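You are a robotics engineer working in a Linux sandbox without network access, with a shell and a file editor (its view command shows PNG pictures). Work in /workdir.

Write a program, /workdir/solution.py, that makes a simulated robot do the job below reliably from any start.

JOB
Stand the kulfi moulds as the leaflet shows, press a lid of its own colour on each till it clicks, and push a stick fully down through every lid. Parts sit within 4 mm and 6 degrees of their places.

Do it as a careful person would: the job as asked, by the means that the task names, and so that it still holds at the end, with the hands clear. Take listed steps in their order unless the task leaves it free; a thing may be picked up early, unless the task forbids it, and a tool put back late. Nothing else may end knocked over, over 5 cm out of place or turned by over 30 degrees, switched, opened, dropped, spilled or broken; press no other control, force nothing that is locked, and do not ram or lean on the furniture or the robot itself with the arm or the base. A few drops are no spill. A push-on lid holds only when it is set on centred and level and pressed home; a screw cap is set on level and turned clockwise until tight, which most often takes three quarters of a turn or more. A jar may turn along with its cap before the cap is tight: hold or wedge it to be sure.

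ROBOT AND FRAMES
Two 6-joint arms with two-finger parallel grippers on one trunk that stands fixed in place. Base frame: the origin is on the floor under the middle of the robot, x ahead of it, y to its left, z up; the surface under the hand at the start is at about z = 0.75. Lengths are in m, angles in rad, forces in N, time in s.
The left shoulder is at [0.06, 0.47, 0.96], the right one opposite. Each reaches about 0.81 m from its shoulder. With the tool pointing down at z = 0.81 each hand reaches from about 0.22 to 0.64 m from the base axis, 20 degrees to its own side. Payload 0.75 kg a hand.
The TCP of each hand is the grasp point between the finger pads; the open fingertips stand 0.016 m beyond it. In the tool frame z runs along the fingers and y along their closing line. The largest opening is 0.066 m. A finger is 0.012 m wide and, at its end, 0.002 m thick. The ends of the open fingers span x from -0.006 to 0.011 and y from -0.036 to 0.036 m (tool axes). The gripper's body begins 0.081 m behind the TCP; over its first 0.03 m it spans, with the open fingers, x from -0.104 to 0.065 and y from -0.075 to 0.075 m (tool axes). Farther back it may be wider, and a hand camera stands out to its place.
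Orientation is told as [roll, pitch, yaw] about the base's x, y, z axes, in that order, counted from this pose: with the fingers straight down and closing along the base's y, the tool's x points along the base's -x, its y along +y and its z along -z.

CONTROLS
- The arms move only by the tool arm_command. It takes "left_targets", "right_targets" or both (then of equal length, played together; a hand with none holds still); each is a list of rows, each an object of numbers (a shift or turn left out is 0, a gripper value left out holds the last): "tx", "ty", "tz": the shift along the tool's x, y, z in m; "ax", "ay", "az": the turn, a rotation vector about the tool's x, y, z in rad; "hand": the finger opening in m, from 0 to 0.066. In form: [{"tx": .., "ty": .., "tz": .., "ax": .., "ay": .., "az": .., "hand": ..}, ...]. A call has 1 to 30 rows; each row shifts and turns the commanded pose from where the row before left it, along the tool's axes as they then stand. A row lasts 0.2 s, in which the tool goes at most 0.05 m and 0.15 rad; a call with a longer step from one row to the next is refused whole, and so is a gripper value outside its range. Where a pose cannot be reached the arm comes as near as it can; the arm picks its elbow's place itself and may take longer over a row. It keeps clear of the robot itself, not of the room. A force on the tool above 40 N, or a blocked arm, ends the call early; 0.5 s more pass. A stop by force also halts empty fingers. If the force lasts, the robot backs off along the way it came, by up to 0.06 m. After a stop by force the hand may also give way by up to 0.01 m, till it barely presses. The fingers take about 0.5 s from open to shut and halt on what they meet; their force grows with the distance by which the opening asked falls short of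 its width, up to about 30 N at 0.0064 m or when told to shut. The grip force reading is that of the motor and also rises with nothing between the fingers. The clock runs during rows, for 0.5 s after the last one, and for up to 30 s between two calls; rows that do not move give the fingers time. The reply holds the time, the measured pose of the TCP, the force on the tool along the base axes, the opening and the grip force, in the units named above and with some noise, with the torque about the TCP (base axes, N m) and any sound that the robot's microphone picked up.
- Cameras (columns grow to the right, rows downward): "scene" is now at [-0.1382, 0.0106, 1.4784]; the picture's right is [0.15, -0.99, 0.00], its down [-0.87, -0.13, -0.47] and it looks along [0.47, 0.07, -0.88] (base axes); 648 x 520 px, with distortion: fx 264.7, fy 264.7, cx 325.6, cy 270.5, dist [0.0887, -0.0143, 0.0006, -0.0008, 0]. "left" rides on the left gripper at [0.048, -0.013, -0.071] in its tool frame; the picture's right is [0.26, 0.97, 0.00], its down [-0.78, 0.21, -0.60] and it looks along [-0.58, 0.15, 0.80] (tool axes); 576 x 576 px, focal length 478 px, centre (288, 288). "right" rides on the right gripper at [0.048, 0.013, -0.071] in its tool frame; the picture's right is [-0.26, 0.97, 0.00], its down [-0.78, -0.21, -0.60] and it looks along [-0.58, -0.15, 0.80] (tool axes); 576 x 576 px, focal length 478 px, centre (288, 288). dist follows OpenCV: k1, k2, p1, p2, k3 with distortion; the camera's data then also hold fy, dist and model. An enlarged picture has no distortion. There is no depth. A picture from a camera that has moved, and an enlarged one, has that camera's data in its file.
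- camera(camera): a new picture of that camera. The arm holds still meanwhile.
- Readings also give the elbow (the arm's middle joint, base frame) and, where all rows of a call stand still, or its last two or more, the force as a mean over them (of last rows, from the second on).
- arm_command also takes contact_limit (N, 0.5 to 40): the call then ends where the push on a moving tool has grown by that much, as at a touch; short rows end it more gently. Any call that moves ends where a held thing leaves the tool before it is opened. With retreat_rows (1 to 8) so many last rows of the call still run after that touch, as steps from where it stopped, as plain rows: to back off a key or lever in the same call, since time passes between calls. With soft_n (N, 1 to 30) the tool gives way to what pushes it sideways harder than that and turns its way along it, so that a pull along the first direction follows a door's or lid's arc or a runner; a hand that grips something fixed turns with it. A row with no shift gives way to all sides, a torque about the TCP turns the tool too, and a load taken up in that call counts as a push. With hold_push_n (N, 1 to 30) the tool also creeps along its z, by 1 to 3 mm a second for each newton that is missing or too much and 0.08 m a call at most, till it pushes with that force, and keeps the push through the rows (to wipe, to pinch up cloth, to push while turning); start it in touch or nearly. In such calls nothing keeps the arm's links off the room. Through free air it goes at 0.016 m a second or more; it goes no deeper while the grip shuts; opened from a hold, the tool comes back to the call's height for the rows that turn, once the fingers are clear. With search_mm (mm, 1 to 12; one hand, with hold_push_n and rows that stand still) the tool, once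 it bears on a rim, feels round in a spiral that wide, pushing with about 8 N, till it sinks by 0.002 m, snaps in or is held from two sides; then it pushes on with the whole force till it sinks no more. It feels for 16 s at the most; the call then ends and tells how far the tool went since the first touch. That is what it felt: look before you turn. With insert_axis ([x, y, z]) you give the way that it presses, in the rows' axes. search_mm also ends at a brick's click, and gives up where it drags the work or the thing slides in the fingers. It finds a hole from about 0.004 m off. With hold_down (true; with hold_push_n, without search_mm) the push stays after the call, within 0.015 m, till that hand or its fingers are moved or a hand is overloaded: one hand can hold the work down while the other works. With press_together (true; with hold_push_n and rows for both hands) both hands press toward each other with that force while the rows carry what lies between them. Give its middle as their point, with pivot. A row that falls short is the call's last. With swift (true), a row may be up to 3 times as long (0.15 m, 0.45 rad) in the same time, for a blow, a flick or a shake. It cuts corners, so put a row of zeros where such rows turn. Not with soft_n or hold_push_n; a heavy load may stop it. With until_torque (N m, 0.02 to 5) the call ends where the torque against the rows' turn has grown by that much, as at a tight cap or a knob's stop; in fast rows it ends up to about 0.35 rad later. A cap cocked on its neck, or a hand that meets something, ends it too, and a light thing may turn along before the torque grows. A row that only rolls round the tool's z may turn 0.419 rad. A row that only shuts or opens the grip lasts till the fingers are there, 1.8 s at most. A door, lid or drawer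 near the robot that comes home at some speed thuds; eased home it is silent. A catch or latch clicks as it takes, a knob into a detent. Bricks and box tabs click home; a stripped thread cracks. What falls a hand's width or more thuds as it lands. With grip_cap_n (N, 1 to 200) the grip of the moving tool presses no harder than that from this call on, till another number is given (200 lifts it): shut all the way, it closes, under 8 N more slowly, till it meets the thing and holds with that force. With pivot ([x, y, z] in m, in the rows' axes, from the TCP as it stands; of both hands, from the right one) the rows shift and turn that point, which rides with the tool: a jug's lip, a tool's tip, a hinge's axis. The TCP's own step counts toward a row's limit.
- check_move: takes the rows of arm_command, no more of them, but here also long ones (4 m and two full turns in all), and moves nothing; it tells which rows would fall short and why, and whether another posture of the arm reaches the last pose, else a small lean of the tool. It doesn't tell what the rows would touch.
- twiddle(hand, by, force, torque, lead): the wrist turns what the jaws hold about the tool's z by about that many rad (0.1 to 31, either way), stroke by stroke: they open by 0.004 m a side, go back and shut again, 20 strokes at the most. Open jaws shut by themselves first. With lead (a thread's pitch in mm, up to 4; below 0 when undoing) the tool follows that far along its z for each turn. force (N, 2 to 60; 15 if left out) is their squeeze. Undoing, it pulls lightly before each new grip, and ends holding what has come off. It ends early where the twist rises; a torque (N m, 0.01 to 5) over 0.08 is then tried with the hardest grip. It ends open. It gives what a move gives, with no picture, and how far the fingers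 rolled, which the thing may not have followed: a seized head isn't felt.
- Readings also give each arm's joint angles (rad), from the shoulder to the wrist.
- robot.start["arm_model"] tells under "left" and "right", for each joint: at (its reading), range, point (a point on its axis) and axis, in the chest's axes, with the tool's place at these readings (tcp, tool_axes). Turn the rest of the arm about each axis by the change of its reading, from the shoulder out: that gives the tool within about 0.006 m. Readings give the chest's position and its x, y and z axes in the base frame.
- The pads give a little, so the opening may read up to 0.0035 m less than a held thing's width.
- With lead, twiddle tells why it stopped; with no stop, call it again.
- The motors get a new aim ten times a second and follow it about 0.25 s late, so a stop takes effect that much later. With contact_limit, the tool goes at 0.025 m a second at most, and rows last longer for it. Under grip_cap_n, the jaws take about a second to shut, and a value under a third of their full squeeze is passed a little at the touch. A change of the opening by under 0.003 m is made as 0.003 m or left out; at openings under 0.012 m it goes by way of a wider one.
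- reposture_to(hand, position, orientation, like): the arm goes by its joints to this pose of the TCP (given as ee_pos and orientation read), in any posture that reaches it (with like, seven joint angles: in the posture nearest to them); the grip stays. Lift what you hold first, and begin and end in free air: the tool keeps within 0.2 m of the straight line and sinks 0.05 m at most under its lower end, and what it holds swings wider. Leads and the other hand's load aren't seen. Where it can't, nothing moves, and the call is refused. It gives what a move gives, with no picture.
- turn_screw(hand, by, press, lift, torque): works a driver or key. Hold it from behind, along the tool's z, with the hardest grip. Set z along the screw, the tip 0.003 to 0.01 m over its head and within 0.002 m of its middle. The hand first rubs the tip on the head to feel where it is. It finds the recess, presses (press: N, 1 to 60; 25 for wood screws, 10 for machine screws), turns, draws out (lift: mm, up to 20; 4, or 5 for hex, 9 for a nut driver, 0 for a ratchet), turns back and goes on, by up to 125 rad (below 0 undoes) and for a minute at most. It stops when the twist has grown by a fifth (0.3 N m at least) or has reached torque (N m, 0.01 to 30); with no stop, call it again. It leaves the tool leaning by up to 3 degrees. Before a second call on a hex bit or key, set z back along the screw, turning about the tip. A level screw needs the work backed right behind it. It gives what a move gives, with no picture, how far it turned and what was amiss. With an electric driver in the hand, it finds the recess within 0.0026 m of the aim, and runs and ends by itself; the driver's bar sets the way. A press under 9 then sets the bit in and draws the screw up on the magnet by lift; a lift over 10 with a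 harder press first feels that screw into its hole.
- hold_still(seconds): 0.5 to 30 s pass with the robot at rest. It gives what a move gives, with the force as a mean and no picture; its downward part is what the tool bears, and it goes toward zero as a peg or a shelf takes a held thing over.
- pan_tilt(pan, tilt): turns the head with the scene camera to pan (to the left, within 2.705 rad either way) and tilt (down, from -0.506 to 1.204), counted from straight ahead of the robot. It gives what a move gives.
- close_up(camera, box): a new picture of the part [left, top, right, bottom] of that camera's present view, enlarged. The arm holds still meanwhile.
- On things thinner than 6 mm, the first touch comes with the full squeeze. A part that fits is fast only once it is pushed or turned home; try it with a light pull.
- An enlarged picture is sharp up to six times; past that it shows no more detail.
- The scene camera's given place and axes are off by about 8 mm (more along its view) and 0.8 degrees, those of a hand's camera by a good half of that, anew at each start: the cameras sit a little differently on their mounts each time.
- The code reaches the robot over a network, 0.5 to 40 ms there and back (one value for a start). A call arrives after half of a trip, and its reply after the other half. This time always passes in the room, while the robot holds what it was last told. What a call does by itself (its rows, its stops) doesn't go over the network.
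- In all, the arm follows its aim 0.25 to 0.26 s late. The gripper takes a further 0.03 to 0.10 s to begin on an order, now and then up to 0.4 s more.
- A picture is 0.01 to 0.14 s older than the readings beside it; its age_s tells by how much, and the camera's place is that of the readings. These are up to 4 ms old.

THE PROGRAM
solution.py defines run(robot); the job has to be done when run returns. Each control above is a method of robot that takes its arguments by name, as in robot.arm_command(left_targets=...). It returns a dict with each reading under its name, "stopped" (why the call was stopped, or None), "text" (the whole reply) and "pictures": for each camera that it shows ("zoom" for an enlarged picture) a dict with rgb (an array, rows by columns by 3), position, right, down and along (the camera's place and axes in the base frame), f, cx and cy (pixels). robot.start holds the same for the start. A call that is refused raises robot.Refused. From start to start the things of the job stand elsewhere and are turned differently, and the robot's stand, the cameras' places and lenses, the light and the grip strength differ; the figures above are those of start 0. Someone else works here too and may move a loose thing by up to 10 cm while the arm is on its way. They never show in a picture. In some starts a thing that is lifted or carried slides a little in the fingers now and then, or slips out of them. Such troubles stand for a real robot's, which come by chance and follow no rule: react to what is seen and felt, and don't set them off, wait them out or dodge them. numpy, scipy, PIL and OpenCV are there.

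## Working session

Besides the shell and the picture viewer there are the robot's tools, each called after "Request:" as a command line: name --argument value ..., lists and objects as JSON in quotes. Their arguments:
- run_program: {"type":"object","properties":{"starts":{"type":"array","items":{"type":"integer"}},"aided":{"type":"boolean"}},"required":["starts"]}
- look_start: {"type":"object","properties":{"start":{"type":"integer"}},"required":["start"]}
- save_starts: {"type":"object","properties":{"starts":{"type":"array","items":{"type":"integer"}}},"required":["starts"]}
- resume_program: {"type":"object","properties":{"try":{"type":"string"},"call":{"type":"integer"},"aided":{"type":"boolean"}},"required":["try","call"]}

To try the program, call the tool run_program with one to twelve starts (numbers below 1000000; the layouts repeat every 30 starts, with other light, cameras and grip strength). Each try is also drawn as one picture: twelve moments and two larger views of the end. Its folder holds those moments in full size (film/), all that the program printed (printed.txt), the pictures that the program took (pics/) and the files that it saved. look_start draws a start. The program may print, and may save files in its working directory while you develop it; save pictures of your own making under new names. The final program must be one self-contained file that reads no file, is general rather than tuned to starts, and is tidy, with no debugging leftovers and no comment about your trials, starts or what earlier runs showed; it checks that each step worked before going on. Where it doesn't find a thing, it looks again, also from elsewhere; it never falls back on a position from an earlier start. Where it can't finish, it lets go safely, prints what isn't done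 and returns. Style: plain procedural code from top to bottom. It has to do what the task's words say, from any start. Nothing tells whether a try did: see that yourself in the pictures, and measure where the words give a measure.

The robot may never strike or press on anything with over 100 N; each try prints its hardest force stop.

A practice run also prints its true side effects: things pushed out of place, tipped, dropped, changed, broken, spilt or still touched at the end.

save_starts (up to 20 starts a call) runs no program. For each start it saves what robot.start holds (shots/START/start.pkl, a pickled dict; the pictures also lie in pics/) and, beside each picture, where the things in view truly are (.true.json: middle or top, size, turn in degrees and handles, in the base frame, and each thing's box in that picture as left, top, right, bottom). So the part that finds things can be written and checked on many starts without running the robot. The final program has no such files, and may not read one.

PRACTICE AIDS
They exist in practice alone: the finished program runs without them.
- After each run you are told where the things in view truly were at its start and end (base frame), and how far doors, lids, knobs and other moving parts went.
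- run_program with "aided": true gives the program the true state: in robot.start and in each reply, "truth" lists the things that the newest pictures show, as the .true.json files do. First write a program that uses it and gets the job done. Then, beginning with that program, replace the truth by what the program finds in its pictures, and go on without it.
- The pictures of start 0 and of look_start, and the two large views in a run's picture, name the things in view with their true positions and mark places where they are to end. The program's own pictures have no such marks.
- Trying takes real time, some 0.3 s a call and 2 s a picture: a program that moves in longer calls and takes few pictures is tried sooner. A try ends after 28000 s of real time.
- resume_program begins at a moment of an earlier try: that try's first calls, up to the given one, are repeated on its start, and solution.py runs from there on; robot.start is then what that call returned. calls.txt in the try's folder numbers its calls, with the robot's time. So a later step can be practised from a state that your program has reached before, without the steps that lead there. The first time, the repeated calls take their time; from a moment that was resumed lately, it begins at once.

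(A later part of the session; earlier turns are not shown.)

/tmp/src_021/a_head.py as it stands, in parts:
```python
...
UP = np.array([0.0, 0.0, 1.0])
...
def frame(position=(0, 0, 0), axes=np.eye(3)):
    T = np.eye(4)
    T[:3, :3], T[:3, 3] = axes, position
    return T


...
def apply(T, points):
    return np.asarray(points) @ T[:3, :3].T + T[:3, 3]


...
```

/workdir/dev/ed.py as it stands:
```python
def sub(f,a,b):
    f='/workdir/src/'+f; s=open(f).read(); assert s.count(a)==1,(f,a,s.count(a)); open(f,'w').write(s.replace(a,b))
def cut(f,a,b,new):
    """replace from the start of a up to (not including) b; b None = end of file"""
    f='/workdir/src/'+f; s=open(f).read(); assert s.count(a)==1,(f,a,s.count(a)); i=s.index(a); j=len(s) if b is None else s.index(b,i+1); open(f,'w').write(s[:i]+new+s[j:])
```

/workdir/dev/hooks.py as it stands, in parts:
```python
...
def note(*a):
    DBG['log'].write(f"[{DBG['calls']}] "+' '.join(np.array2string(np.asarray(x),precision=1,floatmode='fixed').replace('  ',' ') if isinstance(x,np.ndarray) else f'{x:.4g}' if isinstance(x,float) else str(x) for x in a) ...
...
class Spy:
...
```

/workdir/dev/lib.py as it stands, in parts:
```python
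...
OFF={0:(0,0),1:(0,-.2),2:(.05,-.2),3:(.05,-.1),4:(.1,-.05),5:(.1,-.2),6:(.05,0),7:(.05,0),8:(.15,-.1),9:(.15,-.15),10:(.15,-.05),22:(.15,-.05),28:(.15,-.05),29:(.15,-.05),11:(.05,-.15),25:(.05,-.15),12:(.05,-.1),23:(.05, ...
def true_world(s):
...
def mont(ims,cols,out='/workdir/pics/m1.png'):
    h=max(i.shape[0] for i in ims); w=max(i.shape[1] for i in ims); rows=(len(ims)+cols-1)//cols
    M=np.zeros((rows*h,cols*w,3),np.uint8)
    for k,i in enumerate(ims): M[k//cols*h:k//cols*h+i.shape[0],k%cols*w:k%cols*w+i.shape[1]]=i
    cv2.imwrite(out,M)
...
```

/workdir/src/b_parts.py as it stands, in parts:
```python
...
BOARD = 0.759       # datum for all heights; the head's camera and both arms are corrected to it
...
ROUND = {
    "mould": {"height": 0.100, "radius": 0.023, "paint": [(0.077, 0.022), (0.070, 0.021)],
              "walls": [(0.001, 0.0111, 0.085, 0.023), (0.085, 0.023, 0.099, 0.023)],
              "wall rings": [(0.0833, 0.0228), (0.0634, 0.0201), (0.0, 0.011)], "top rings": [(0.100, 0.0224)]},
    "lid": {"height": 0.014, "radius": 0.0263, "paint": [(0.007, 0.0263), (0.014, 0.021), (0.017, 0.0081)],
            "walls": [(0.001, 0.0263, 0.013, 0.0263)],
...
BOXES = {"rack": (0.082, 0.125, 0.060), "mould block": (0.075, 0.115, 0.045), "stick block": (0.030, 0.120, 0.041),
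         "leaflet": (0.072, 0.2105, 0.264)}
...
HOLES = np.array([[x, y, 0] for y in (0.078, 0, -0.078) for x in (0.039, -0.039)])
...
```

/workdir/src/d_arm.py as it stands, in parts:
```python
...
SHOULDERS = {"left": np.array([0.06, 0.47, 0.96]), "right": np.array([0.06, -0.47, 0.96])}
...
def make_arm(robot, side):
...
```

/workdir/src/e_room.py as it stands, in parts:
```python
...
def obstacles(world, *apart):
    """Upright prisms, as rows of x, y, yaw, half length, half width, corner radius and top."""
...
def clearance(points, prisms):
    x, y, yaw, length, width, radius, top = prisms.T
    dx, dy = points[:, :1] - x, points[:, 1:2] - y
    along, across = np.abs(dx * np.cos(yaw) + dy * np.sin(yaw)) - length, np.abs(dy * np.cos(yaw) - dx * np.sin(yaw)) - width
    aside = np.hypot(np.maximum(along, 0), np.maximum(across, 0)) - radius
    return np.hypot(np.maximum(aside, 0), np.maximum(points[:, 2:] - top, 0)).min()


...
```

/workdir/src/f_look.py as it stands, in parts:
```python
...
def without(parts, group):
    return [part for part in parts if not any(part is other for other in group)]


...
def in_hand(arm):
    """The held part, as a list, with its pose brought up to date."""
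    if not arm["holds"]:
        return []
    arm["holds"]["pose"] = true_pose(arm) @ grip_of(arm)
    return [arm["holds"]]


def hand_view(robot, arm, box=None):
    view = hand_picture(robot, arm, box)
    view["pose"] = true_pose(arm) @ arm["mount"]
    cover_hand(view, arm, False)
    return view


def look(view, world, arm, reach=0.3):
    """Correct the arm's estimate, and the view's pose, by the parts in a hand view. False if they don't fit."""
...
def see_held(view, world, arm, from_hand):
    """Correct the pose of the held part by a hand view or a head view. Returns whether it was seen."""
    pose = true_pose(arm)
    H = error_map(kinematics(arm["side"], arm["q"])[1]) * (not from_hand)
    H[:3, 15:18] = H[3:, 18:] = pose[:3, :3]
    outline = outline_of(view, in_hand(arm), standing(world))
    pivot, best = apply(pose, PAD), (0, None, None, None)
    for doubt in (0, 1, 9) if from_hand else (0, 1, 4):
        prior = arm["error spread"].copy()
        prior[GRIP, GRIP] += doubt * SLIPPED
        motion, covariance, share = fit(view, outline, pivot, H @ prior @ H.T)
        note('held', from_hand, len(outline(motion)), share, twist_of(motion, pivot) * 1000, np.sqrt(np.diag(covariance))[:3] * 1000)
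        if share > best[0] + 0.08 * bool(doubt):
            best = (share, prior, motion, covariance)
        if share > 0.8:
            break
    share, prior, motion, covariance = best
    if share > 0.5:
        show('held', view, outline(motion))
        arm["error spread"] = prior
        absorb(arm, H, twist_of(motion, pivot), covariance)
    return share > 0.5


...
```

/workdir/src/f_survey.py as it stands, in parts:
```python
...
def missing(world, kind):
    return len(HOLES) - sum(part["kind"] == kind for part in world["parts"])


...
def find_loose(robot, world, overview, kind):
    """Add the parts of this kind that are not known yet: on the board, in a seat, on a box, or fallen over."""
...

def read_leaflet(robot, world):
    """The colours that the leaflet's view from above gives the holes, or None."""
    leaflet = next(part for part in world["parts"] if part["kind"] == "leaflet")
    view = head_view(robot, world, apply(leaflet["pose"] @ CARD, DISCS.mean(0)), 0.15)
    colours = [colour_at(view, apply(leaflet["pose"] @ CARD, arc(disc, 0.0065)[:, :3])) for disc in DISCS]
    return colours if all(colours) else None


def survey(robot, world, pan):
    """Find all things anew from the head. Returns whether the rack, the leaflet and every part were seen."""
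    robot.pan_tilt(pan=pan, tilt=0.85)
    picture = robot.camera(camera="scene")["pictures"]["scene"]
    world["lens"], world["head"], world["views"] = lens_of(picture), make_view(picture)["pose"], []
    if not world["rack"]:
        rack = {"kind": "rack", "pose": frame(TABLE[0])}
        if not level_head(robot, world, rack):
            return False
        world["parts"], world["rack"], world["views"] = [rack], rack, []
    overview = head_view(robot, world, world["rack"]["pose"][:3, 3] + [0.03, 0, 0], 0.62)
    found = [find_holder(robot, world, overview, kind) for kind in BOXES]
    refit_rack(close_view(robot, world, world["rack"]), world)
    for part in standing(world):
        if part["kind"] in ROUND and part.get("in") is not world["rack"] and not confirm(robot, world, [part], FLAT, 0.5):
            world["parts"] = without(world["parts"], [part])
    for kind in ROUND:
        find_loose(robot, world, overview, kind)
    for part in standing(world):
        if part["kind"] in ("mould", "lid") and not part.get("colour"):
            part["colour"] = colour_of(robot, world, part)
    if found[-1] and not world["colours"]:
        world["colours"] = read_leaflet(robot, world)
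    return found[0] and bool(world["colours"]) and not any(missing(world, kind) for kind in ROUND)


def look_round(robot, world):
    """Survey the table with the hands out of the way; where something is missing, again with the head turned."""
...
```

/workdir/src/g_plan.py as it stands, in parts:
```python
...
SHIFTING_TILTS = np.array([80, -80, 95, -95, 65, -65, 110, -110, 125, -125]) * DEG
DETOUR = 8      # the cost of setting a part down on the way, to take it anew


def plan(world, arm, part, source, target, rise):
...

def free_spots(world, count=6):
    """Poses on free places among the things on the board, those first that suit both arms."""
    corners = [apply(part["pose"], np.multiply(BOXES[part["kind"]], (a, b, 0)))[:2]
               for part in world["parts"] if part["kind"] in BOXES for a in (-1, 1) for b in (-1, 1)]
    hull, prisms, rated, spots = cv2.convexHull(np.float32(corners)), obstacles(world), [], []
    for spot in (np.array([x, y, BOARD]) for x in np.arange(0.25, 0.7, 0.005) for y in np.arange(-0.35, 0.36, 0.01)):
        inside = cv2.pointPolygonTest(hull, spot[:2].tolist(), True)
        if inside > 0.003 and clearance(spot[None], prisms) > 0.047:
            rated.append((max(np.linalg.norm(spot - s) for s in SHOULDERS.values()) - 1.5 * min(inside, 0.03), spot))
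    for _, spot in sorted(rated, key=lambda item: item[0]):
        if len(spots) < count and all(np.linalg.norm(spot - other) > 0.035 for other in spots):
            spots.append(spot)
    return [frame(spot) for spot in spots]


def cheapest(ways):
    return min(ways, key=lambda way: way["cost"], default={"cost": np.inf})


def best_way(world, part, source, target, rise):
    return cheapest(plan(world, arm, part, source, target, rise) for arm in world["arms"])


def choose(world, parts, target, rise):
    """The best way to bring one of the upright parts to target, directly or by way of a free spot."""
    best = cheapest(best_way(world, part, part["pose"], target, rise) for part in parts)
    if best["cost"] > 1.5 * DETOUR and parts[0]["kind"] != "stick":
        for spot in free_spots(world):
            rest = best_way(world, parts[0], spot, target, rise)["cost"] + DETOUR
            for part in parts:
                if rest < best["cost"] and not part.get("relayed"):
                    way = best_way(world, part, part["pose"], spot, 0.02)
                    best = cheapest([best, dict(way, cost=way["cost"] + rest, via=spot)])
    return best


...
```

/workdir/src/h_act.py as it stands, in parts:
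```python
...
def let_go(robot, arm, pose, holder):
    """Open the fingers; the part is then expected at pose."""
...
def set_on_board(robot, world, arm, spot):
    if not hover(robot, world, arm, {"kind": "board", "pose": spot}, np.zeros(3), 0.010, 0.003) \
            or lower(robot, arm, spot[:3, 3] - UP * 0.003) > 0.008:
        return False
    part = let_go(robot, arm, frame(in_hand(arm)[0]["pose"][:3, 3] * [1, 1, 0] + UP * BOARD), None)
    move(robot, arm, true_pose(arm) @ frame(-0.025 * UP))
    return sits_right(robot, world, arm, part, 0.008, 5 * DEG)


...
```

View /workdir/pics/m1.png

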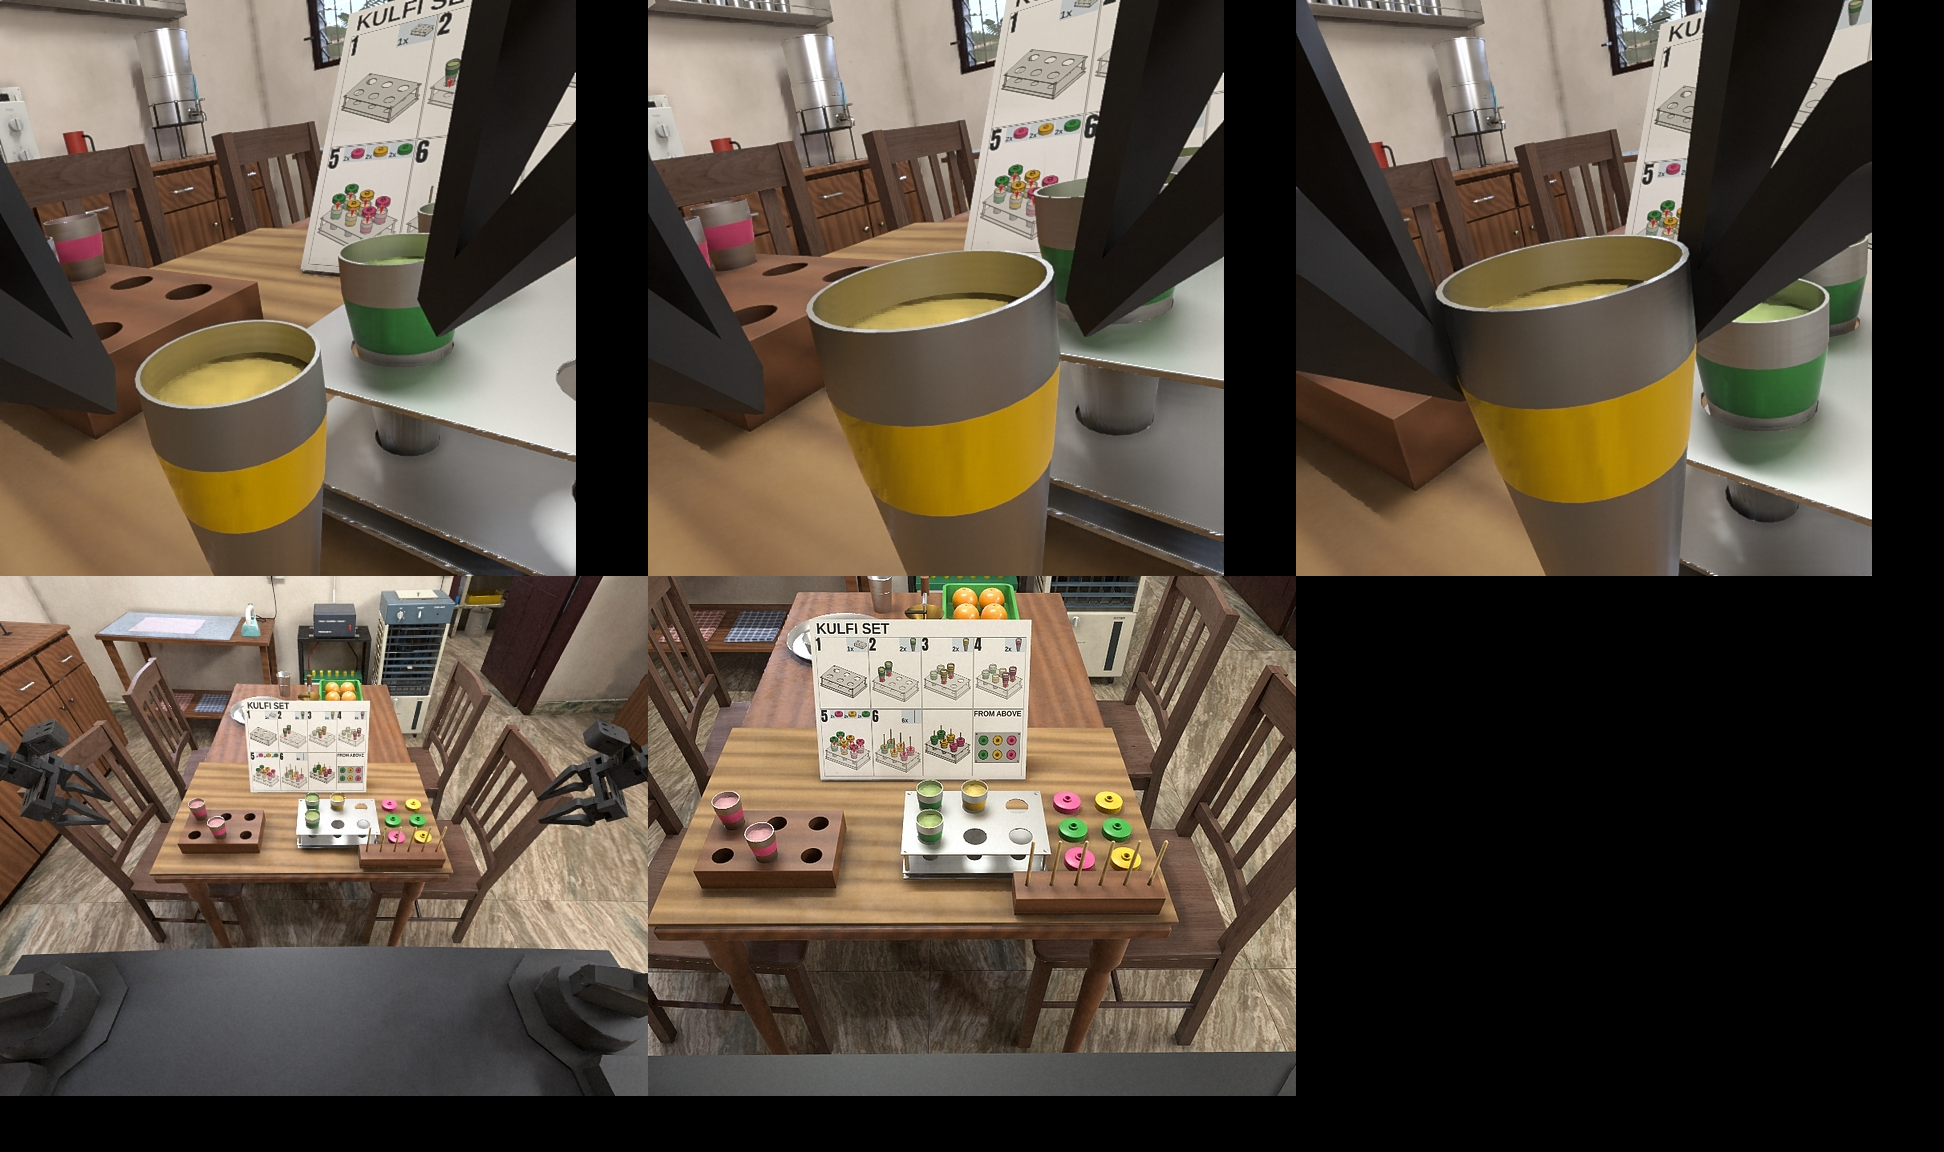

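```bash
cd /workdir && grep -B6 "STEP.*False" runs/024_start129/log.txt | cut -c1-150; grep -B6 "STEP.*False" runs/024_start125/log.txt | cut -c1-150; cat dev/t6.py; for s in 128 129 130 121 120 125 134; do grep "PLAN mould" runs/024_start$s/log.txt | awk '{printf "%s%s:%d/%d%s ", substr($4,1,1), substr($5,1,1), $6, $8, ($NF=="False"?"":"*")}'; echo; done
```

```text
[369] STEP lid near left 0 True
[369] CHECKPOINT t=575.5 wall=1829 cpu=92
[369] PLAN lid yellow right 36 0.0115 2.591 [-0.1 -0.3 0.7 0.6 0.7 -1.0] False
[371] look r 161 0.2484 [-0.1 -0.4 -2.1 -0.8 8.9 2.9] [0.8 0.7 1.0]
[371] look r 161 0.2484 [-0.3 0.0 -2.2 -2.1 8.2 -1.0] [0.8 0.7 1.0]
[371] look r 150 0.2667 [ -5.4 -2.0 -3.4 26.2 14.9 -37.1] [1.5 1.2 1.3]
[371] STEP lid far middle 0 False
[198] TRUTH pink kulfi mould est-true [1.8 8.2 1.3] base None tilt 1 est tilt 0.4813 [0.765, 0.866]
[199] lower [ 3.3 -2.8 4.3]
[203] look l 562 0.6299 [ 0.3 -0.2 0.1 0.2 -1.6 -0.2] [0.2 0.2 0.3]
[203] refit mould 134 0.9701 [-6.3 5.4 -0.0 -8.0 -1.7 0.0] [0.1 0.1 0.2]
[203] sits [-6.3 5.4 -0.0] 0.4668
[203] TRUTH pink kulfi mould est-true [ 0.1 8.2 -0.0] base None tilt 0 est tilt 0.4668 [0.759, 0.859]
[203] STEP mould far right 0 False
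from lib import *
import lib
class Rb: pass
rb=Rb(); rb.start=pickle.load(open(f'/workdir/shots/0/start.pkl','rb'))
arms=[make_arm(rb,h) for h in SHOULDERS]
log=[]
def fdrive(robot,arm,path,free=True,push=None):
    P=np.array(path); log.append((P[:,4].min(),np.abs(np.diff(np.r_[[arm['q']],P],axis=0)).max(),len(P),max(true_pose(arm,q)[2,3] for q in P))); arm['q']=P[-1]; return True
lib.drive=fdrive
seen=set()
for s in [int(x) for x in sys.argv[1:]] or range(30):
  if OFF[s] in seen: continue
  seen.add(OFF[s]); W=true_world(s); world={'parts':W,'arms':arms,'rack':W[-1]}; rack=W[-1]; out=[]; t0=time.time(); used=[]; log.clear(); fails=0
  for a in arms: a['error spread']*=0.01
  for kind in ('mould','lid','stick'):
    for k in range(6):
      col=['green','yellow','pink'][k//2]; hole=apply(rack['pose'],HOLES[k])
      tgt,rise={'mould':(hole+UP*.003,.07),'lid':(hole+UP*.095,.025),'stick':(hole+UP*.075,.05)}[kind]
      cand=[p for p in W if p['kind']==kind and p.get('colour',col)==col and not any(p is u for u in used)]; txt=''
      for _ in range(2):
        b=choose(world,cand,frame(tgt),rise)
        if b['cost']>1e9: txt+='X'; break
        p,a=b['part'],b['arm']; txt+=f"{a['side'][0]}{np.degrees(np.arccos(-b['take'][2,2])):.0f}({b['cost']:.0f})"
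        for o in arms: o['parked']=o is a
        park(None,world,arms); a['opening']=OPEN
        fails+=not travel(None,world,a,viewpoint(world,a,b['take'])); a['opening']=GRIPS[kind][1]; fails+=not travel(None,world,a,raised(b['take'],.006))
        a['grip']=np.linalg.inv(b['take'])@p['pose']; a['holds']=p; p['held']=True; move(None,a,raised(b['take'],GRIPS[kind][2]))
        t=tgt if b['via'] is None else b['via'][:3,3]; r=rise if b['via'] is None else .01
        pose=delivery(world,a,frame(t),r); fails+=not travel(None,world,a,within_reach(a,holding_at(a,t+UP*(r+.02),pose[:3,:3]))); move(None,a,holding_at(a,t))
        a['holds']=None; p['held']=False; p['pose']=frame(t if kind!='stick' else hole+UP*.023); move(None,a,raised(true_pose(a),.025))
        if b['via'] is None: break
        p['relayed']=True; txt+='>'
      out.append(txt); used.append(p)
    out.append('|')
  L=np.array(log); print(OFF[s],' '.join(out),'fails',fails,'minq4 %.2f maxstep %.2f rows %d zmax %.2f'%(L[:,0].min(),L[:,1].max(),L[:,2].sum(),L[:,3].max()),round(time.time()-t0),flush=True)
gl:19/18* gl:19/18* gr:53/10 gr:55/11 gl:44/10 yl:27/11* yr:41/2 yl:19/8* yr:28/0 pl:19/9* pr:36/1 pl:27/9* pr:20/0 
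gl:20/14* gl:20/14* gr:48/5 gr:45/4 gl:19/13* gr:28/0 yl:20/9* yr:36/1 yl:28/8* yr:28/0 pl:27/8* pr:28/0 pl:28/9* pr:20/0 
gl:48/7 gl:51/10 gl:35/5 yl:20/14* yr:48/6 yr:48/6 yl:19/9* yr:36/1 pl:19/9* pr:41/1 pl:27/9* pr:20/0 
gr:28/0 gr:28/0 gl:36/4 gl:40/7 yr:36/2 yl:12/8* yr:20/0 pr:41/4 pl:19/8* pr:12/0 pr:12/0 
gl:20/0 gl:20/0 gl:4/1 yl:28/1 yl:20/0 pl:12/8* pr:20/0 pr:20/0 pl:36/3 
gr:41/3 gr:41/2 gl:19/10* gl:27/10* gr:20/0 yl:19/8* yr:20/0 yl:27/8* yr:20/0 pl:19/8* pr:19/0 pl:27/8* pr:20/0 
gl:36/2 gl:36/3 gl:20/3 yl:20/14* yr:48/6 yr:48/6 yl:36/4 pl:19/9* pr:36/1 pl:20/8* pr:20/0 
```

```bash
cd /workdir && awk -F'[][]' '$2>=186 && $2<=203' runs/024_start125/log.txt | cut -c1-150; grep -h "^\[[0-9]*\] sits" runs/024_start*/log.txt | awk '{print}' | python3 -c "
import sys,re,numpy as np
A=np.array([[float(x) for x in re.findall(r'-?\d+\.?\d*',l)[1:5]] for l in sys.stdin]); d=np.linalg.norm(A[:,:3],axis=1); print(len(A),np.sort(d)[-14:].round(1),np.sort(A[:,3])[-10:])"
cd dev; cat > t20.py <<'E'
from lib import *
import lib
class Rb: pass
rb=Rb(); rb.start=pickle.load(open(f'/workdir/shots/0/start.pkl','rb'))
arms=[make_arm(rb,h) for h in SHOULDERS]
for s in (10,8,9,14,5,1):
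    W=true_world(s); world={'parts':W,'arms':arms,'rack':W[-1]}; o=np.r_[OFF[s],0]; p=W[0]; print('layout',s,OFF[s])
    for k in (2,3,4):
        tgt=frame(apply(W[-1]['pose'],HOLES[k])+UP*.003); row=['direct %.0f'%best_way(world,p,p['pose'],tgt,.07)['cost']]
        for xy in ((.325,.09),(.325,.16),(.36,.175),(.39,.175),(.42,.175),(.45,.175)):
            spot=frame(o+[*xy,BOARD]); a=best_way(world,p,p['pose'],spot,.02); b=best_way(world,p,spot,tgt,.07)
            row.append('%s %.0f+%.0f'%(xy,a['cost'],b['cost']))
        print('  ',k,*row)
E
python3 t20.py
```

```text
[186] look l 136 0.9412 [-0.3 -0.2 -0.6 0.8 1.6 -1.1] [0.1 0.1 0.1]
[186] refit mould 112 0.9464 [-0.0 0.0 0.0 -0.9 -1.4 0.0] [0.1 0.1 0.1]
[189] settle True 3 [ 0.6 -0.4 -0.0]
[192] held True 118 0.9576 [ 0.6 -0.3 1.0 -5.4 -2.6 -0.8] [0.1 0.1 0.1]
[195] look l 273 0.8681 [ 1.9 -0.3 0.6 7.6 -0.5 -2.9] [0.7 0.3 0.3]
[195] held True 118 0.9831 [ 0.0 -0.0 -0.0 0.0 -0.5 1.5] [0.1 0.1 0.1]
[195] held False 69 0.5797 [ 0.3 0.3 0.0 -0.4 0.7 -1.1] [0.6 0.2 0.4]
[195] held False 65 0.9846 [ 0.2 0.1 1.9 7.0 -7.9 -0.7] [0.8 0.4 1.0]
[195] hover 0 [-0.1 0.3 18.3] grip [-1.7 0.2 -2.5 -7.8 -5.3 1.7]
[195] TRUTH pink kulfi mould est-true [0.5 7.9 1.3] base None tilt 1 est tilt 0.6919 [0.785, 0.886]
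[196] settle True 1 [-0.8 0.3 -1.3]
[198] look l 276 0.8406 [ 0.5 -0.8 -0.1 0.7 -0.6 0.6] [0.6 0.5 0.4]
[198] held True 118 0.9407 [-0.1 -0.0 -2.0 -7.1 6.0 -0.8] [0.1 0.1 0.1]
[198] held False 68 0.5735 [ 0.2 -0.3 -0.2 -0.3 -0.6 0.9] [0.5 0.2 0.3]
[198] held False 64 0.9688 [ 0.8 -0.9 0.9 8.1 -7.9 -0.3] [0.7 0.3 0.8]
[198] hover 1 [-0.3 0.6 -2.7] grip [-2.4 0.1 -1.1 -9.0 -5.8 3.1]
[198] TRUTH pink kulfi mould est-true [1.8 8.2 1.3] base None tilt 1 est tilt 0.4813 [0.765, 0.866]
[199] lower [ 3.3 -2.8 4.3]
[203] look l 562 0.6299 [ 0.3 -0.2 0.1 0.2 -1.6 -0.2] [0.2 0.2 0.3]
[203] refit mould 134 0.9701 [-6.3 5.4 -0.0 -8.0 -1.7 0.0] [0.1 0.1 0.2]
[203] sits [-6.3 5.4 -0.0] 0.4668
[203] TRUTH pink kulfi mould est-true [ 0.1 8.2 -0.0] base None tilt 0 est tilt 0.4668 [0.759, 0.859]
[203] STEP mould far right 0 False
152 [2.7 2.7 2.7 2.7 2.8 2.8 3.  3.2 3.4 3.4 3.6 4.  4.3 8.3] [1.242 1.242 1.245 1.267 1.311 1.392 1.624 1.657 1.867 2.327]
layout 10 (0.15, -0.05)
   2 direct inf (0.325, 0.09) 1+6 (0.325, 0.16) 1+6 (0.36, 0.175) 1+11 (0.39, 0.175) 1+20 (0.42, 0.175) 1+inf (0.45, 0.175) 2+inf
   3 direct 9 (0.325, 0.09) 1+1 (0.325, 0.16) 1+5 (0.36, 0.175) 1+9 (0.39, 0.175) 1+8 (0.42, 0.175) 1+8 (0.45, 0.175) 2+8
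   4 direct inf (0.325, 0.09) 1+2 (0.325, 0.16) 1+4 (0.36, 0.175) 1+11 (0.39, 0.175) 1+19 (0.42, 0.175) 1+inf (0.45, 0.175) 2+inf
layout 8 (0.15, -0.1)
   2 direct inf (0.325, 0.09) 1+3 (0.325, 0.16) 0+2 (0.36, 0.175) 0+3 (0.39, 0.175) 0+6 (0.42, 0.175) 2+11 (0.45, 0.175) 3+23
   3 direct 23 (0.325, 0.09) 1+0 (0.325, 0.16) 0+1 (0.36, 0.175) 0+4 (0.39, 0.175) 0+7 (0.42, 0.175) 2+11 (0.45, 0.175) 3+23
   4 direct inf (0.325, 0.09) 1+1 (0.325, 0.16) 0+1 (0.36, 0.175) 0+4 (0.39, 0.175) 0+6 (0.42, 0.175) 2+11 (0.45, 0.175) 3+23
layout 9 (0.15, -0.15)
   2 direct 24 (0.325, 0.09) 3+2 (0.325, 0.16) 1+1 (0.36, 0.175) 1+1 (0.39, 0.175) 1+2 (0.42, 0.175) 3+4 (0.45, 0.175) 4+8
   3 direct 23 (0.325, 0.09) 3+0 (0.325, 0.16) 1+0 (0.36, 0.175) 1+2 (0.39, 0.175) 1+3 (0.42, 0.175) 3+5 (0.45, 0.175) 4+8
   4 direct 23 (0.325, 0.09) 3+0 (0.325, 0.16) 1+0 (0.36, 0.175) 1+1 (0.39, 0.175) 1+2 (0.42, 0.175) 3+4 (0.45, 0.175) 4+8
layout 14 (0.1, 0)
   2 direct 7 (0.325, 0.09) 1+5 (0.325, 0.16) 1+6 (0.36, 0.175) 1+7 (0.39, 0.175) 1+7 (0.42, 0.175) 1+6 (0.45, 0.175) 1+6
   3 direct 3 (0.325, 0.09) 1+1 (0.325, 0.16) 1+2 (0.36, 0.175) 1+2 (0.39, 0.175) 1+2 (0.42, 0.175) 1+2 (0.45, 0.175) 1+2
   4 direct 31 (0.325, 0.09) 1+1 (0.325, 0.16) 1+6 (0.36, 0.175) 1+17 (0.39, 0.175) 1+27 (0.42, 0.175) 1+31 (0.45, 0.175) 1+31
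layout 5 (0.1, -0.2)
   2 direct 3 (0.325, 0.09) 3+0 (0.325, 0.16) 0+0 (0.36, 0.175) 1+0 (0.39, 0.175) 1+0 (0.42, 0.175) 3+0 (0.45, 0.175) 2+1
   3 direct 4 (0.325, 0.09) 3+0 (0.325, 0.16) 0+0 (0.36, 0.175) 1+0 (0.39, 0.175) 1+0 (0.42, 0.175) 3+1 (0.45, 0.175) 2+2
   4 direct 3 (0.325, 0.09) 3+0 (0.325, 0.16) 0+0 (0.36, 0.175) 1+0 (0.39, 0.175) 1+0 (0.42, 0.175) 3+0 (0.45, 0.175) 2+1
layout 1 (0, -0.2)
   2 direct 1 (0.325, 0.09) 1+0 (0.325, 0.16) 0+0 (0.36, 0.175) 0+0 (0.39, 0.175) 0+0 (0.42, 0.175) 0+0 (0.45, 0.175) 0+0
   3 direct 1 (0.325, 0.09) 1+0 (0.325, 0.16) 0+0 (0.36, 0.175) 0+0 (0.39, 0.175) 0+0 (0.42, 0.175) 0+0 (0.45, 0.175) 0+0
   4 direct 1 (0.325, 0.09) 1+0 (0.325, 0.16) 0+0 (0.36, 0.175) 0+0 (0.39, 0.175) 0+0 (0.42, 0.175) 0+0 (0.45, 0.175) 0+0
```

```bash
cd /workdir/dev && python3 - <<'E'
from ed import *
sub('f_look.py','''    for doubt in (0, 1, 9) if from_hand else (0, 1, 4):''','''    for doubt in (0, 1, 9) if from_hand else (0, 1, 4) if arm["holds"]["kind"] == "stick" else (0,):''')
sub('h_act.py','''    part = let_go(robot, arm, frame(in_hand(arm)[0]["pose"][:3, 3] * [1, 1, 0] + UP * BOARD), None)
''','''    part = let_go(robot, arm, spot, None)
''')
cut('g_plan.py','def free_spots','def cheapest','''def outline_of_boxes(world):
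    corners = [apply(part["pose"], np.multiply(BOXES[part["kind"]], (a, b, 0)))[:2]
               for part in world["parts"] if part["kind"] in BOXES for a in (-1, 1) for b in (-1, 1)]
    return cv2.convexHull(np.float32(corners))


def shelter(hull, point):
    """How far a point lies within the outline of the boxes, and so at least from the table's edge."""
    return min(cv2.pointPolygonTest(hull, point[:2].tolist(), True), SHELTER)


def free_spots(world, count):
    """Poses on free places among the things on the board; sheltered ones that suit both arms come first."""
    hull, prisms, rated, spots = outline_of_boxes(world), obstacles(world), [], []
    for spot in (np.array([x, y, BOARD]) for x in np.arange(0.25, 0.7, 0.005) for y in np.arange(-0.35, 0.36, 0.01)):
        inside = shelter(hull, spot)
        if inside > 0.003 and clearance(spot[None], prisms) > 0.047:
            rated.append((max(np.linalg.norm(spot - s) for s in SHOULDERS.values()) - inside, spot))
    for _, spot in sorted(rated, key=lambda item: item[0]):
        if len(spots) < count and all(np.linalg.norm(spot - other) > 0.03 for other in spots):
            spots.append(spot)
    return [frame(spot) for spot in spots]


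''')
sub('g_plan.py','''to take it anew
''','''to take it anew
SHELTER = 0.09  # a part is best set down this far in from the outer things
''')
sub('g_plan.py','''        for spot in free_spots(world):
            rest = best_way(world, parts[0], spot, target, rise)["cost"] + DETOUR
''','''        for spot in free_spots(world, 10):
            exposure = 1 - shelter(outline_of_boxes(world), spot[:3, 3]) / SHELTER
            rest = best_way(world, parts[0], spot, target, rise)["cost"] + DETOUR * (1 + 0.7 * exposure)
''')
s=open('t6.py').read().replace("txt+='>'","txt+='>%.0f,%.0f>'%tuple((b['via'][:2,3]-OFF[s])*100)"); open('t6.py','w').write(s)
E
(python3 t6.py 0 1 2 3 4 5 6 8 > /tmp/a.txt 2>&1 &) ; python3 t6.py 9 10 11 13 14 15 17 20 > /tmp/b.txt 2>&1; sleep 5; cat /tmp/a.txt /tmp/b.txt
```

```text
Traceback (most recent call last):
  File "/workdir/dev/t6.py", line 25, in <module>
    park(None,world,arms); a['opening']=OPEN
    ~~~~^^^^^^^^^^^^^^^^^
  File "<string>", line 1188, in park
  File "<string>", line 483, in set_fingers
  File "<string>", line 473, in command
AttributeError: 'NoneType' object has no attribute 'arm_command'
(0.15, -0.15) l36(15)>42,17>r45(4) l28(17)>39,17>r36(1) l28(12)>39,17>r36(1) l36(13)>39,17>r36(2) l28(12)>39,17>r36(2) l28(14)>33,12>r20(1) | r41(15) r28(1) r36(2) r12(5) r36(3) r20(5) | r48(6) r36(3) r36(3) r20(1) r28(1) r20(0) | fails 0 minq4 0.36 maxstep 0.21 rows 2086 zmax 1.07 82
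Traceback (most recent call last):
  File "/workdir/dev/t6.py", line 25, in <module>
    park(None,world,arms); a['opening']=OPEN
    ~~~~^^^^^^^^^^^^^^^^^
  File "<string>", line 1188, in park
  File "<string>", line 483, in set_fingers
  File "<string>", line 473, in command
AttributeError: 'NoneType' object has no attribute 'arm_command'
```

```bash
cd /workdir/dev && sed -i 's/^lib.drive=fdrive/lib.drive=fdrive; lib.set_fingers=lambda r,a,o: a.update(opening=o)/' t6.py; (python3 t6.py 0 1 2 3 4 5 6 8 > /tmp/a.txt 2>&1 &) ; python3 t6.py 10 11 13 14 15 17 20 > /tmp/b.txt 2>&1; sleep 45; cat /tmp/a.txt /tmp/b.txt
```

```text
(0, 0) l20(1) l4(1) l28(2) l20(1) l20(12)>33,0>r20(0) l28(4) | r41(10) r28(2) r28(1) r28(4) r20(0) r28(4) | l20(0) l28(0) l36(2) r20(1) r20(1) r12(0) | fails 0 minq4 0.50 maxstep 0.18 rows 1607 zmax 1.07 36
(0, -0.2) r28(0) l41(7) r36(3) l20(8)>42,18>r20(0) r41(5) l20(8)>42,18>r12(0) | r12(1) r20(2) r20(0) r4(2) r20(1) r20(5) | r20(1) r20(1) r20(1) r20(1) r20(1) r12(0) | fails 0 minq4 0.46 maxstep 0.15 rows 1634 zmax 1.07 34
(0.05, -0.2) r36(2) l28(11)>42,18>r20(0) r45(5) l28(9)>42,18>r20(0) r48(8) l28(9)>42,18>r20(1) | r20(1) r20(2) r20(0) r4(2) r20(1) r20(6) | r20(1) r20(1) r20(1) r20(1) r20(1) r12(0) | fails 0 minq4 0.39 maxstep 0.19 rows 1686 zmax 1.07 41
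(0.05, -0.1) l41(5) l28(3) l20(10)>42,17>r36(2) l20(11)>42,17>r36(3) l20(10)>42,17>r36(2) l20(12)>42,17>r36(4) | r28(6) r20(3) r20(0) r4(2) r20(0) r20(5) | r36(3) r20(1) r20(1) r20(1) r20(0) r12(0) | fails 0 minq4 0.44 maxstep 0.31 rows 1829 zmax 1.07 50
(0.1, -0.05) l41(5) l28(3) l20(15)>34,14>r36(2) l41(13) l20(13)>33,2>r28(0) l20(13)>33,2>r20(0) | r48(16) r36(10) r36(3) r20(5) r28(1) r20(4) | l45(3) r41(4) r41(4) r28(1) r28(1) r20(0) | fails 0 minq4 0.42 maxstep 0.30 rows 1845 zmax 1.07 59
(0.1, -0.2) r41(3) l36(12)>42,18>r28(0) l36(9)>42,18>r28(0) l28(11)>39,18>r20(0) l36(10)>42,18>r28(0) l28(11)>39,18>r20(1) | r28(2) r20(2) r20(0) r4(2) r20(1) r20(6) | r28(2) r20(1) r20(1) r20(1) r20(0) r12(0) | fails 0 minq4 0.42 maxstep 0.21 rows 1896 zmax 1.07 55
(0.05, 0) l28(2) l12(2) l41(8) l20(2) l20(13)>33,0>r28(0) l36(8) | r20(14)>33,3>l28(1) r36(7) r36(3) r28(4) r28(0) r28(5) | l28(0) l36(1) l45(3) r28(2) r28(1) r12(0) | fails 0 minq4 0.38 maxstep 0.26 rows 1775 zmax 1.07 48
(0.15, -0.05) l53(11) l36(6) l20(19)>34,14>r48(6) l20(14)>33,8>r36(1) l20(14)>33,8>r36(2) l28(13)>33,2>r20(0) | r20(24)>33,2>l51(11) r45(14) r48(9) r36(6) r41(3) r20(7) | l55(11) r48(6) r51(8) r36(3) r41(4) r28(1) | fails 0 minq4 0.21 maxstep 0.50 rows 2121 zmax 1.07 72
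(0.05, -0.15) r45(4) l36(5) l20(9)>42,17>r28(0) l20(9)>42,17>r28(1) l20(9)>42,17>r28(1) l20(10)>42,17>r20(2) | r20(1) r20(3) r20(0) r4(2) r12(0) r20(5) | r28(2) r20(1) r20(1) r20(1) r20(1) r12(0) | fails 0 minq4 0.33 maxstep 0.28 rows 1790 zmax 1.07 45
(0, -0.05) l28(2) l12(2) l36(8) l28(2) l20(12)>42,17>r36(4) l41(9) | r28(7) r20(2) r20(0) r4(2) r20(0) r20(4) | l28(1) r28(2) r20(1) r20(1) r12(1) r12(0) | fails 0 minq4 0.42 maxstep 0.26 rows 1578 zmax 1.07 37
(0.1, 0) l36(3) l20(3) l20(18)>33,12>r45(4) l36(5) l20(14)>33,6>r36(1) l20(13)>33,0>r20(0) | r20(15)>33,3>l36(2) r45(10) r45(8) r28(5) r36(1) r20(4) | l36(1) l41(3) r48(7) r36(3) r36(3) r20(0) | fails 0 minq4 0.30 maxstep 0.35 rows 1991 zmax 1.07 60
(0, -0.15) r36(2) l28(3) r48(7) l12(8)>42,17>r20(0) l20(8)>42,17>r20(0) l20(9)>42,17>r20(0) | r12(1) r12(2) r20(0) r4(2) r12(0) r20(6) | r20(1) r20(1) r20(1) r20(1) r20(1) r12(0) | fails 0 minq4 0.35 maxstep 0.22 rows 1747 zmax 1.07 40
(0.1, -0.1) l51(9) l36(4) l20(13)>39,17>r41(3) l20(13)>33,7>r20(0) l20(13)>33,7>r20(0) l20(13)>33,7>r12(0) | r41(11) r28(1) r28(1) r12(4) r28(1) r28(5) | r45(5) r28(2) r36(3) r20(0) r20(1) r20(0) | fails 0 minq4 0.28 maxstep 0.43 rows 1885 zmax 1.07 57
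(0, -0.1) l36(3) l20(3) l20(8)>42,17>r28(0) l36(4) l20(9)>42,17>r28(1) l12(10)>42,17>r28(1) | r20(3) r12(3) r20(0) r4(2) r20(0) r20(4) | r28(2) r20(1) r20(1) r20(1) r12(1) r12(0) | fails 0 minq4 0.38 maxstep 0.28 rows 1726 zmax 1.07 44
```

```bash
cd /workdir/dev && python3 - <<'E'
from ed import *
sub('g_plan.py','''            exposure = 1 - shelter(outline_of_boxes(world), spot[:3, 3]) / SHELTER
''','''            exposure = (1 - shelter(outline_of_boxes(world), spot[:3, 3]) / SHELTER) * (parts[0]["kind"] == "mould")
''')
sub('g_plan.py','# a part is best set down this far in from the outer things','# a mould, which can roll, is best set down this far in from the outer things')
sub('f_survey.py','''def read_leaflet''','''def find_from_the_sides(robot, world):
    """Look for missing moulds and lids with the cameras of the parked hands."""
    for arm in world["arms"]:
        if (missing(world, "mould") or missing(world, "lid")) and arm["parked"] and not arm["holds"]:
            view = hand_view(robot, arm)
            if look(view, world, arm, 1.0):
                world["views"] = [view]
                for kind in ("mould", "lid"):
                    find_loose(robot, world, view, kind)


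def read_leaflet''')
sub('f_survey.py','''        world["colours"] = read_leaflet(robot, world)
''','''        world["colours"] = read_leaflet(robot, world)
    find_from_the_sides(robot, world)
''')
E
cat > x7.py <<'E'

def _run(robot):
    robot=Spy(robot)
    world = {"arms": [make_arm(robot, side) for side in SHOULDERS], "parts": [], "head fix": np.eye(4), "rack": None, "colours": None}
    look_round(robot,world)
    was=[p for p in world['parts'] if p['kind'] in('lid','mould')]
    gone=[p for p in was if p['kind']=='lid']+[p for p in was if p['kind']=='mould'][:2]
    world['parts']=without(world['parts'],gone); n=len(world['parts']); note('X7')
    head_view0=globals()['head_view']
    find_from_the_sides(robot,world)
    for p in world['parts'][n:]:
        q=min(gone,key=lambda q:np.linalg.norm(q['pose'][:3,3]-p['pose'][:3,3]))
        print(p['kind'],p['colour']==q['colour'],np.round((p['pose'][:3,3]-q['pose'][:3,3])*1000,1),end='; ')
    print([missing(world,k) for k in ROUND])
E
cd .. && ./build.sh dev/x7.py
```

```text
(no output)
```

Request:
run_program --starts '[128,121,120]' --aided true

```text
start 128: the program ran to its end; ended at 36 s after 19 calls; force stops 0; side effects: none; picture: runs/025_start128/film.png
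truly, at the start (base frame, m): green kulfi mould middle [0.625, 0.25, 0.809], turned -90.0 degrees; bamboo stick middle [0.48, -0.185, 0.832], turned -90.0 degrees; green kulfi mould middle [0.545, 0.175, 0.809], turned -90.0 degrees; bamboo stick middle [0.48, -0.225, 0.832], turned -90.0 degrees; yellow kulfi mould middle [0.545, 0.325, 0.809], turned -90.0 degrees; bamboo stick middle [0.48, -0.265, 0.832], turned -90.0 degrees; yellow kulfi mould middle [0.625, 0.175, 0.809], turned -90.0 degrees; bamboo stick middle [0.48, -0.305, 0.832], turned -90.0 degrees; pink kulfi mould middle [0.625, 0.325, 0.809], turned -90.0 degrees; bamboo stick middle [0.48, -0.345, 0.832], turned -90.0 degrees; pink kulfi mould middle [0.545, 0.25, 0.809], turned -90.0 degrees; bamboo stick middle [0.48, -0.385, 0.832], turned -90.0 degrees; green kulfi lid middle [0.645, -0.29, 0.769], turned 0.0 degrees; green kulfi lid middle [0.645, -0.372, 0.769], turned 0.0 degrees; yellow kulfi lid middle [0.723, -0.372, 0.769], turned 0.0 degrees; yellow kulfi lid middle [0.567, -0.372, 0.769], turned -90.0 degrees
truly, at the end (base frame, m): green kulfi mould middle [0.625, 0.25, 0.809], turned -90.0 degrees; bamboo stick middle [0.48, -0.185, 0.832], turned -90.0 degrees; green kulfi mould middle [0.545, 0.175, 0.809], turned -90.0 degrees; bamboo stick middle [0.48, -0.225, 0.832], turned -90.0 degrees; yellow kulfi mould middle [0.545, 0.325, 0.809], turned -90.0 degrees; bamboo stick middle [0.48, -0.265, 0.832], turned -90.0 degrees; yellow kulfi mould middle [0.625, 0.175, 0.809], turned -90.0 degrees; bamboo stick middle [0.48, -0.305, 0.832], turned -90.0 degrees; pink kulfi mould middle [0.625, 0.325, 0.809], turned -90.0 degrees; bamboo stick middle [0.48, -0.345, 0.832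], turned -90.0 degrees; pink kulfi mould middle [0.545, 0.25, 0.809], turned -90.0 degrees; bamboo stick middle [0.48, -0.385, 0.832], turned -90.0 degrees; green kulfi lid middle [0.645, -0.29, 0.769], turned 0.0 degrees; green kulfi lid middle [0.645, -0.372, 0.769], turned 0.0 degrees; yellow kulfi lid middle [0.723, -0.372, 0.769], turned 0.0 degrees; yellow kulfi lid middle [0.567, -0.372, 0.769], turned -90.0 degrees
mould True [ 0.2 -0.2  0. ]; mould True [-0.  -0.1 -0. ]; lid True [-0.2  1.6  0. ]; lid True [ 0.  0. -0.]; lid True [ 0.4  0.1 -0. ]; lid True [-0.1  0.1 -0. ]; [0, 2, 0]

start 121: the program ran to its end; ended at 39 s after 18 calls; force stops 0; side effects: none; picture: runs/025_start121/film.png
truly, at the start (base frame, m): green kulfi mould middle [0.475, 0.15, 0.809], turned -90.0 degrees; bamboo stick middle [0.33, -0.285, 0.832], turned -90.0 degrees; green kulfi mould middle [0.395, 0.075, 0.809], turned -90.0 degrees; bamboo stick middle [0.33, -0.325, 0.832], turned -90.0 degrees; yellow kulfi mould middle [0.395, 0.225, 0.809], turned -90.0 degrees; bamboo stick middle [0.33, -0.365, 0.832], turned -90.0 degrees; yellow kulfi mould middle [0.475, 0.075, 0.809], turned -90.0 degrees; bamboo stick middle [0.33, -0.405, 0.832], turned -90.0 degrees; pink kulfi mould middle [0.475, 0.225, 0.809], turned -90.0 degrees; bamboo stick middle [0.33, -0.445, 0.832], turned -90.0 degrees; pink kulfi mould middle [0.395, 0.15, 0.809], turned -90.0 degrees; bamboo stick middle [0.33, -0.485, 0.832], turned -90.0 degrees; green kulfi lid middle [0.495, -0.39, 0.769], turned 0.0 degrees; green kulfi lid middle [0.495, -0.472, 0.769], turned 0.0 degrees; yellow kulfi lid middle [0.573, -0.472, 0.769], turned 0.0 degrees; yellow kulfi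 lid middle [0.417, -0.472, 0.769], turned -90.0 degrees
truly, at the end (base frame, m): green kulfi mould middle [0.475, 0.15, 0.809], turned -90.0 degrees; bamboo stick middle [0.33, -0.285, 0.832], turned -90.0 degrees; green kulfi mould middle [0.395, 0.075, 0.809], turned -90.0 degrees; bamboo stick middle [0.33, -0.325, 0.832], turned -90.0 degrees; yellow kulfi mould middle [0.395, 0.225, 0.809], turned -90.0 degrees; bamboo stick middle [0.33, -0.365, 0.832], turned -90.0 degrees; yellow kulfi mould middle [0.475, 0.075, 0.809], turned -90.0 degrees; bamboo stick middle [0.33, -0.405, 0.832], turned -90.0 degrees; pink kulfi mould middle [0.475, 0.225, 0.809], turned -90.0 degrees; bamboo stick middle [0.33, -0.445, 0.832], turned -90.0 degrees; pink kulfi mould middle [0.395, 0.15, 0.809], turned -90.0 degrees; bamboo stick middle [0.33, -0.485, 0.832], turned -90.0 degrees; green kulfi lid middle [0.495, -0.39, 0.769], turned 0.0 degrees; green kulfi lid middle [0.495, -0.472, 0.769], turned 0.0 degrees; yellow kulfi lid middle [0.573, -0.472, 0.769], turned 0.0 degrees; yellow kulfi lid middle [0.417, -0.472, 0.769], turned -90.0 degrees
mould False [ 0.2 -0.   0. ]; mould True [ 0.  0. -0.]; [0, 6, 0]

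start 120: the program ran to its end; ended at 41 s after 21 calls; force stops 0; side effects: none; picture: runs/025_start120/film.png
truly, at the start (base frame, m): green kulfi mould middle [0.475, 0.35, 0.809], turned -90.0 degrees; bamboo stick middle [0.33, -0.085, 0.832], turned -90.0 degrees; green kulfi mould middle [0.395, 0.275, 0.809], turned -90.0 degrees; bamboo stick middle [0.33, -0.125, 0.832], turned -90.0 degrees; yellow kulfi mould middle [0.395, 0.425, 0.809], turned -90.0 degrees; bamboo stick middle [0.33, -0.165, 0.832], turned -90.0 degrees; yellow kulfi mould middle [0.475, 0.275, 0.809], turned -90.0 degrees; bamboo stick middle [0.33, -0.205, 0.832], turned -90.0 degrees; pink kulfi mould middle [0.475, 0.425, 0.809], turned -90.0 degrees; bamboo stick middle [0.33, -0.245, 0.832], turned -90.0 degrees; pink kulfi mould middle [0.395, 0.35, 0.809], turned -90.0 degrees; bamboo stick middle [0.33, -0.285, 0.832], turned -90.0 degrees; green kulfi lid middle [0.495, -0.19, 0.769], turned 0.0 degrees; green kulfi lid middle [0.495, -0.272, 0.769], turned 0.0 degrees; yellow kulfi lid middle [0.573, -0.272, 0.769], turned 0.0 degrees; yellow kulfi lid middle [0.417, -0.272, 0.769], turned -90.0 degrees
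truly, at the end (base frame, m): green kulfi mould middle [0.475, 0.35, 0.809], turned -90.0 degrees; bamboo stick middle [0.33, -0.085, 0.832], turned -90.0 degrees; green kulfi mould middle [0.395, 0.275, 0.809], turned -90.0 degrees; bamboo stick middle [0.33, -0.125, 0.832], turned -90.0 degrees; yellow kulfi mould middle [0.395, 0.425, 0.809], turned -90.0 degrees; bamboo stick middle [0.33, -0.165, 0.832], turned -90.0 degrees; yellow kulfi mould middle [0.475, 0.275, 0.809], turned -90.0 degrees; bamboo stick middle [0.33, -0.205, 0.832], turned -90.0 degrees; pink kulfi mould middle [0.475, 0.425, 0.809], turned -90.0 degrees; bamboo stick middle [0.33, -0.245, 0.832], turned -90.0 degrees; pink kulfi mould middle [0.395, 0.35, 0.809], turned -90.0 degrees; bamboo stick middle [0.33, -0.285, 0.832], turned -90.0 degrees; green kulfi lid middle [0.495, -0.19, 0.769], turned 0.0 degrees; green kulfi lid middle [0.495, -0.272, 0.769], turned 0.0 degrees; yellow kulfi lid middle [0.573, -0.272, 0.769], turned 0.0 degrees; yellow kulfi lid middle [0.417, -0.272, 0.769], turned -90.0 degrees
mould True [0. 0. 0.]; mould True [-0.  0.  0.]; lid True [ 0.5  0.  -0. ]; lid True [-0. -0. -0.]; [0, 4, 0]
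```

```bash
cd /workdir && sed -n '/X7/,$p' runs/025_start121/log.txt | cut -c1-120 | grep -v "0\.[0-3][0-9]* [01]" | head -24; cd dev; python3 - <<'E'
from lib import *
ims=[]
for s in (121,120):
    fs=sorted(glob.glob(f'/workdir/runs/025_start{s}/d*look*')); ims+=[cv2.imread(f) for f in fs[-2:]]
mont(ims,4)
E
```

```text
[13] X7
[14] look l 797 0.8858 [ 11.2 -12.5 -7.1 21.0 51.5 67.8] [0.7 0.5 0.8]
[14] scan mould [63.0 62.9 61.0 46.4 45.5 44.2 42.2 40.4]
[15] colour 9.362
[16] colour -8.446
[16] scan lid [44.2 40.2 39.8 37.6 37.5 37.3 36.7 36.1]
[16] confirm lid [ 617.5 -452.5 759.0] 0.5154 1 [ 1.5 4.3 -0.0 -0.0 -0.0 -0.0]
[16] confirm lid [ 494.2 -190.0 850.1] 0.4615 1 [ -0.7  1.2 -4.7 38.1 -21.2 -0.0]
[16] confirm lid [ 495.0 -268.0 850.1] 0.4846 1 [ -3.4 -2.1  4.7  0.5 -16.7 -0.0]
[16] scan lid [41.7 41.4 35.5 31.2 30.8 30.0 29.5 29.5]
[16] scan lid [39.5 39.0 36.9 35.5 34.6 32.2 28.7 27.8]
[17] look r 713 0.9074 [ 3.1 -9.6  8.3 41.4 -23.7 10.3] [0.6 0.4 0.8]
[17] scan lid [43.0 41.3 35.9 34.8 34.3 34.3 34.3 33.9]
[17] confirm lid [757.5 302.5 759.0] 0.4173 0.9769 [ 1.2 -2.4 -0.0 -0.0 -0.0 -0.0]
[18] scan lid [37.6 35.7 31.6 30.3 28.5 27.7 24.9 23.0]
[18] confirm lid [435.6 170.2 804.0] 0.5758 0.6168 [-4.7 3.8 0.0 -0.0 -0.0 -0.0]
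```

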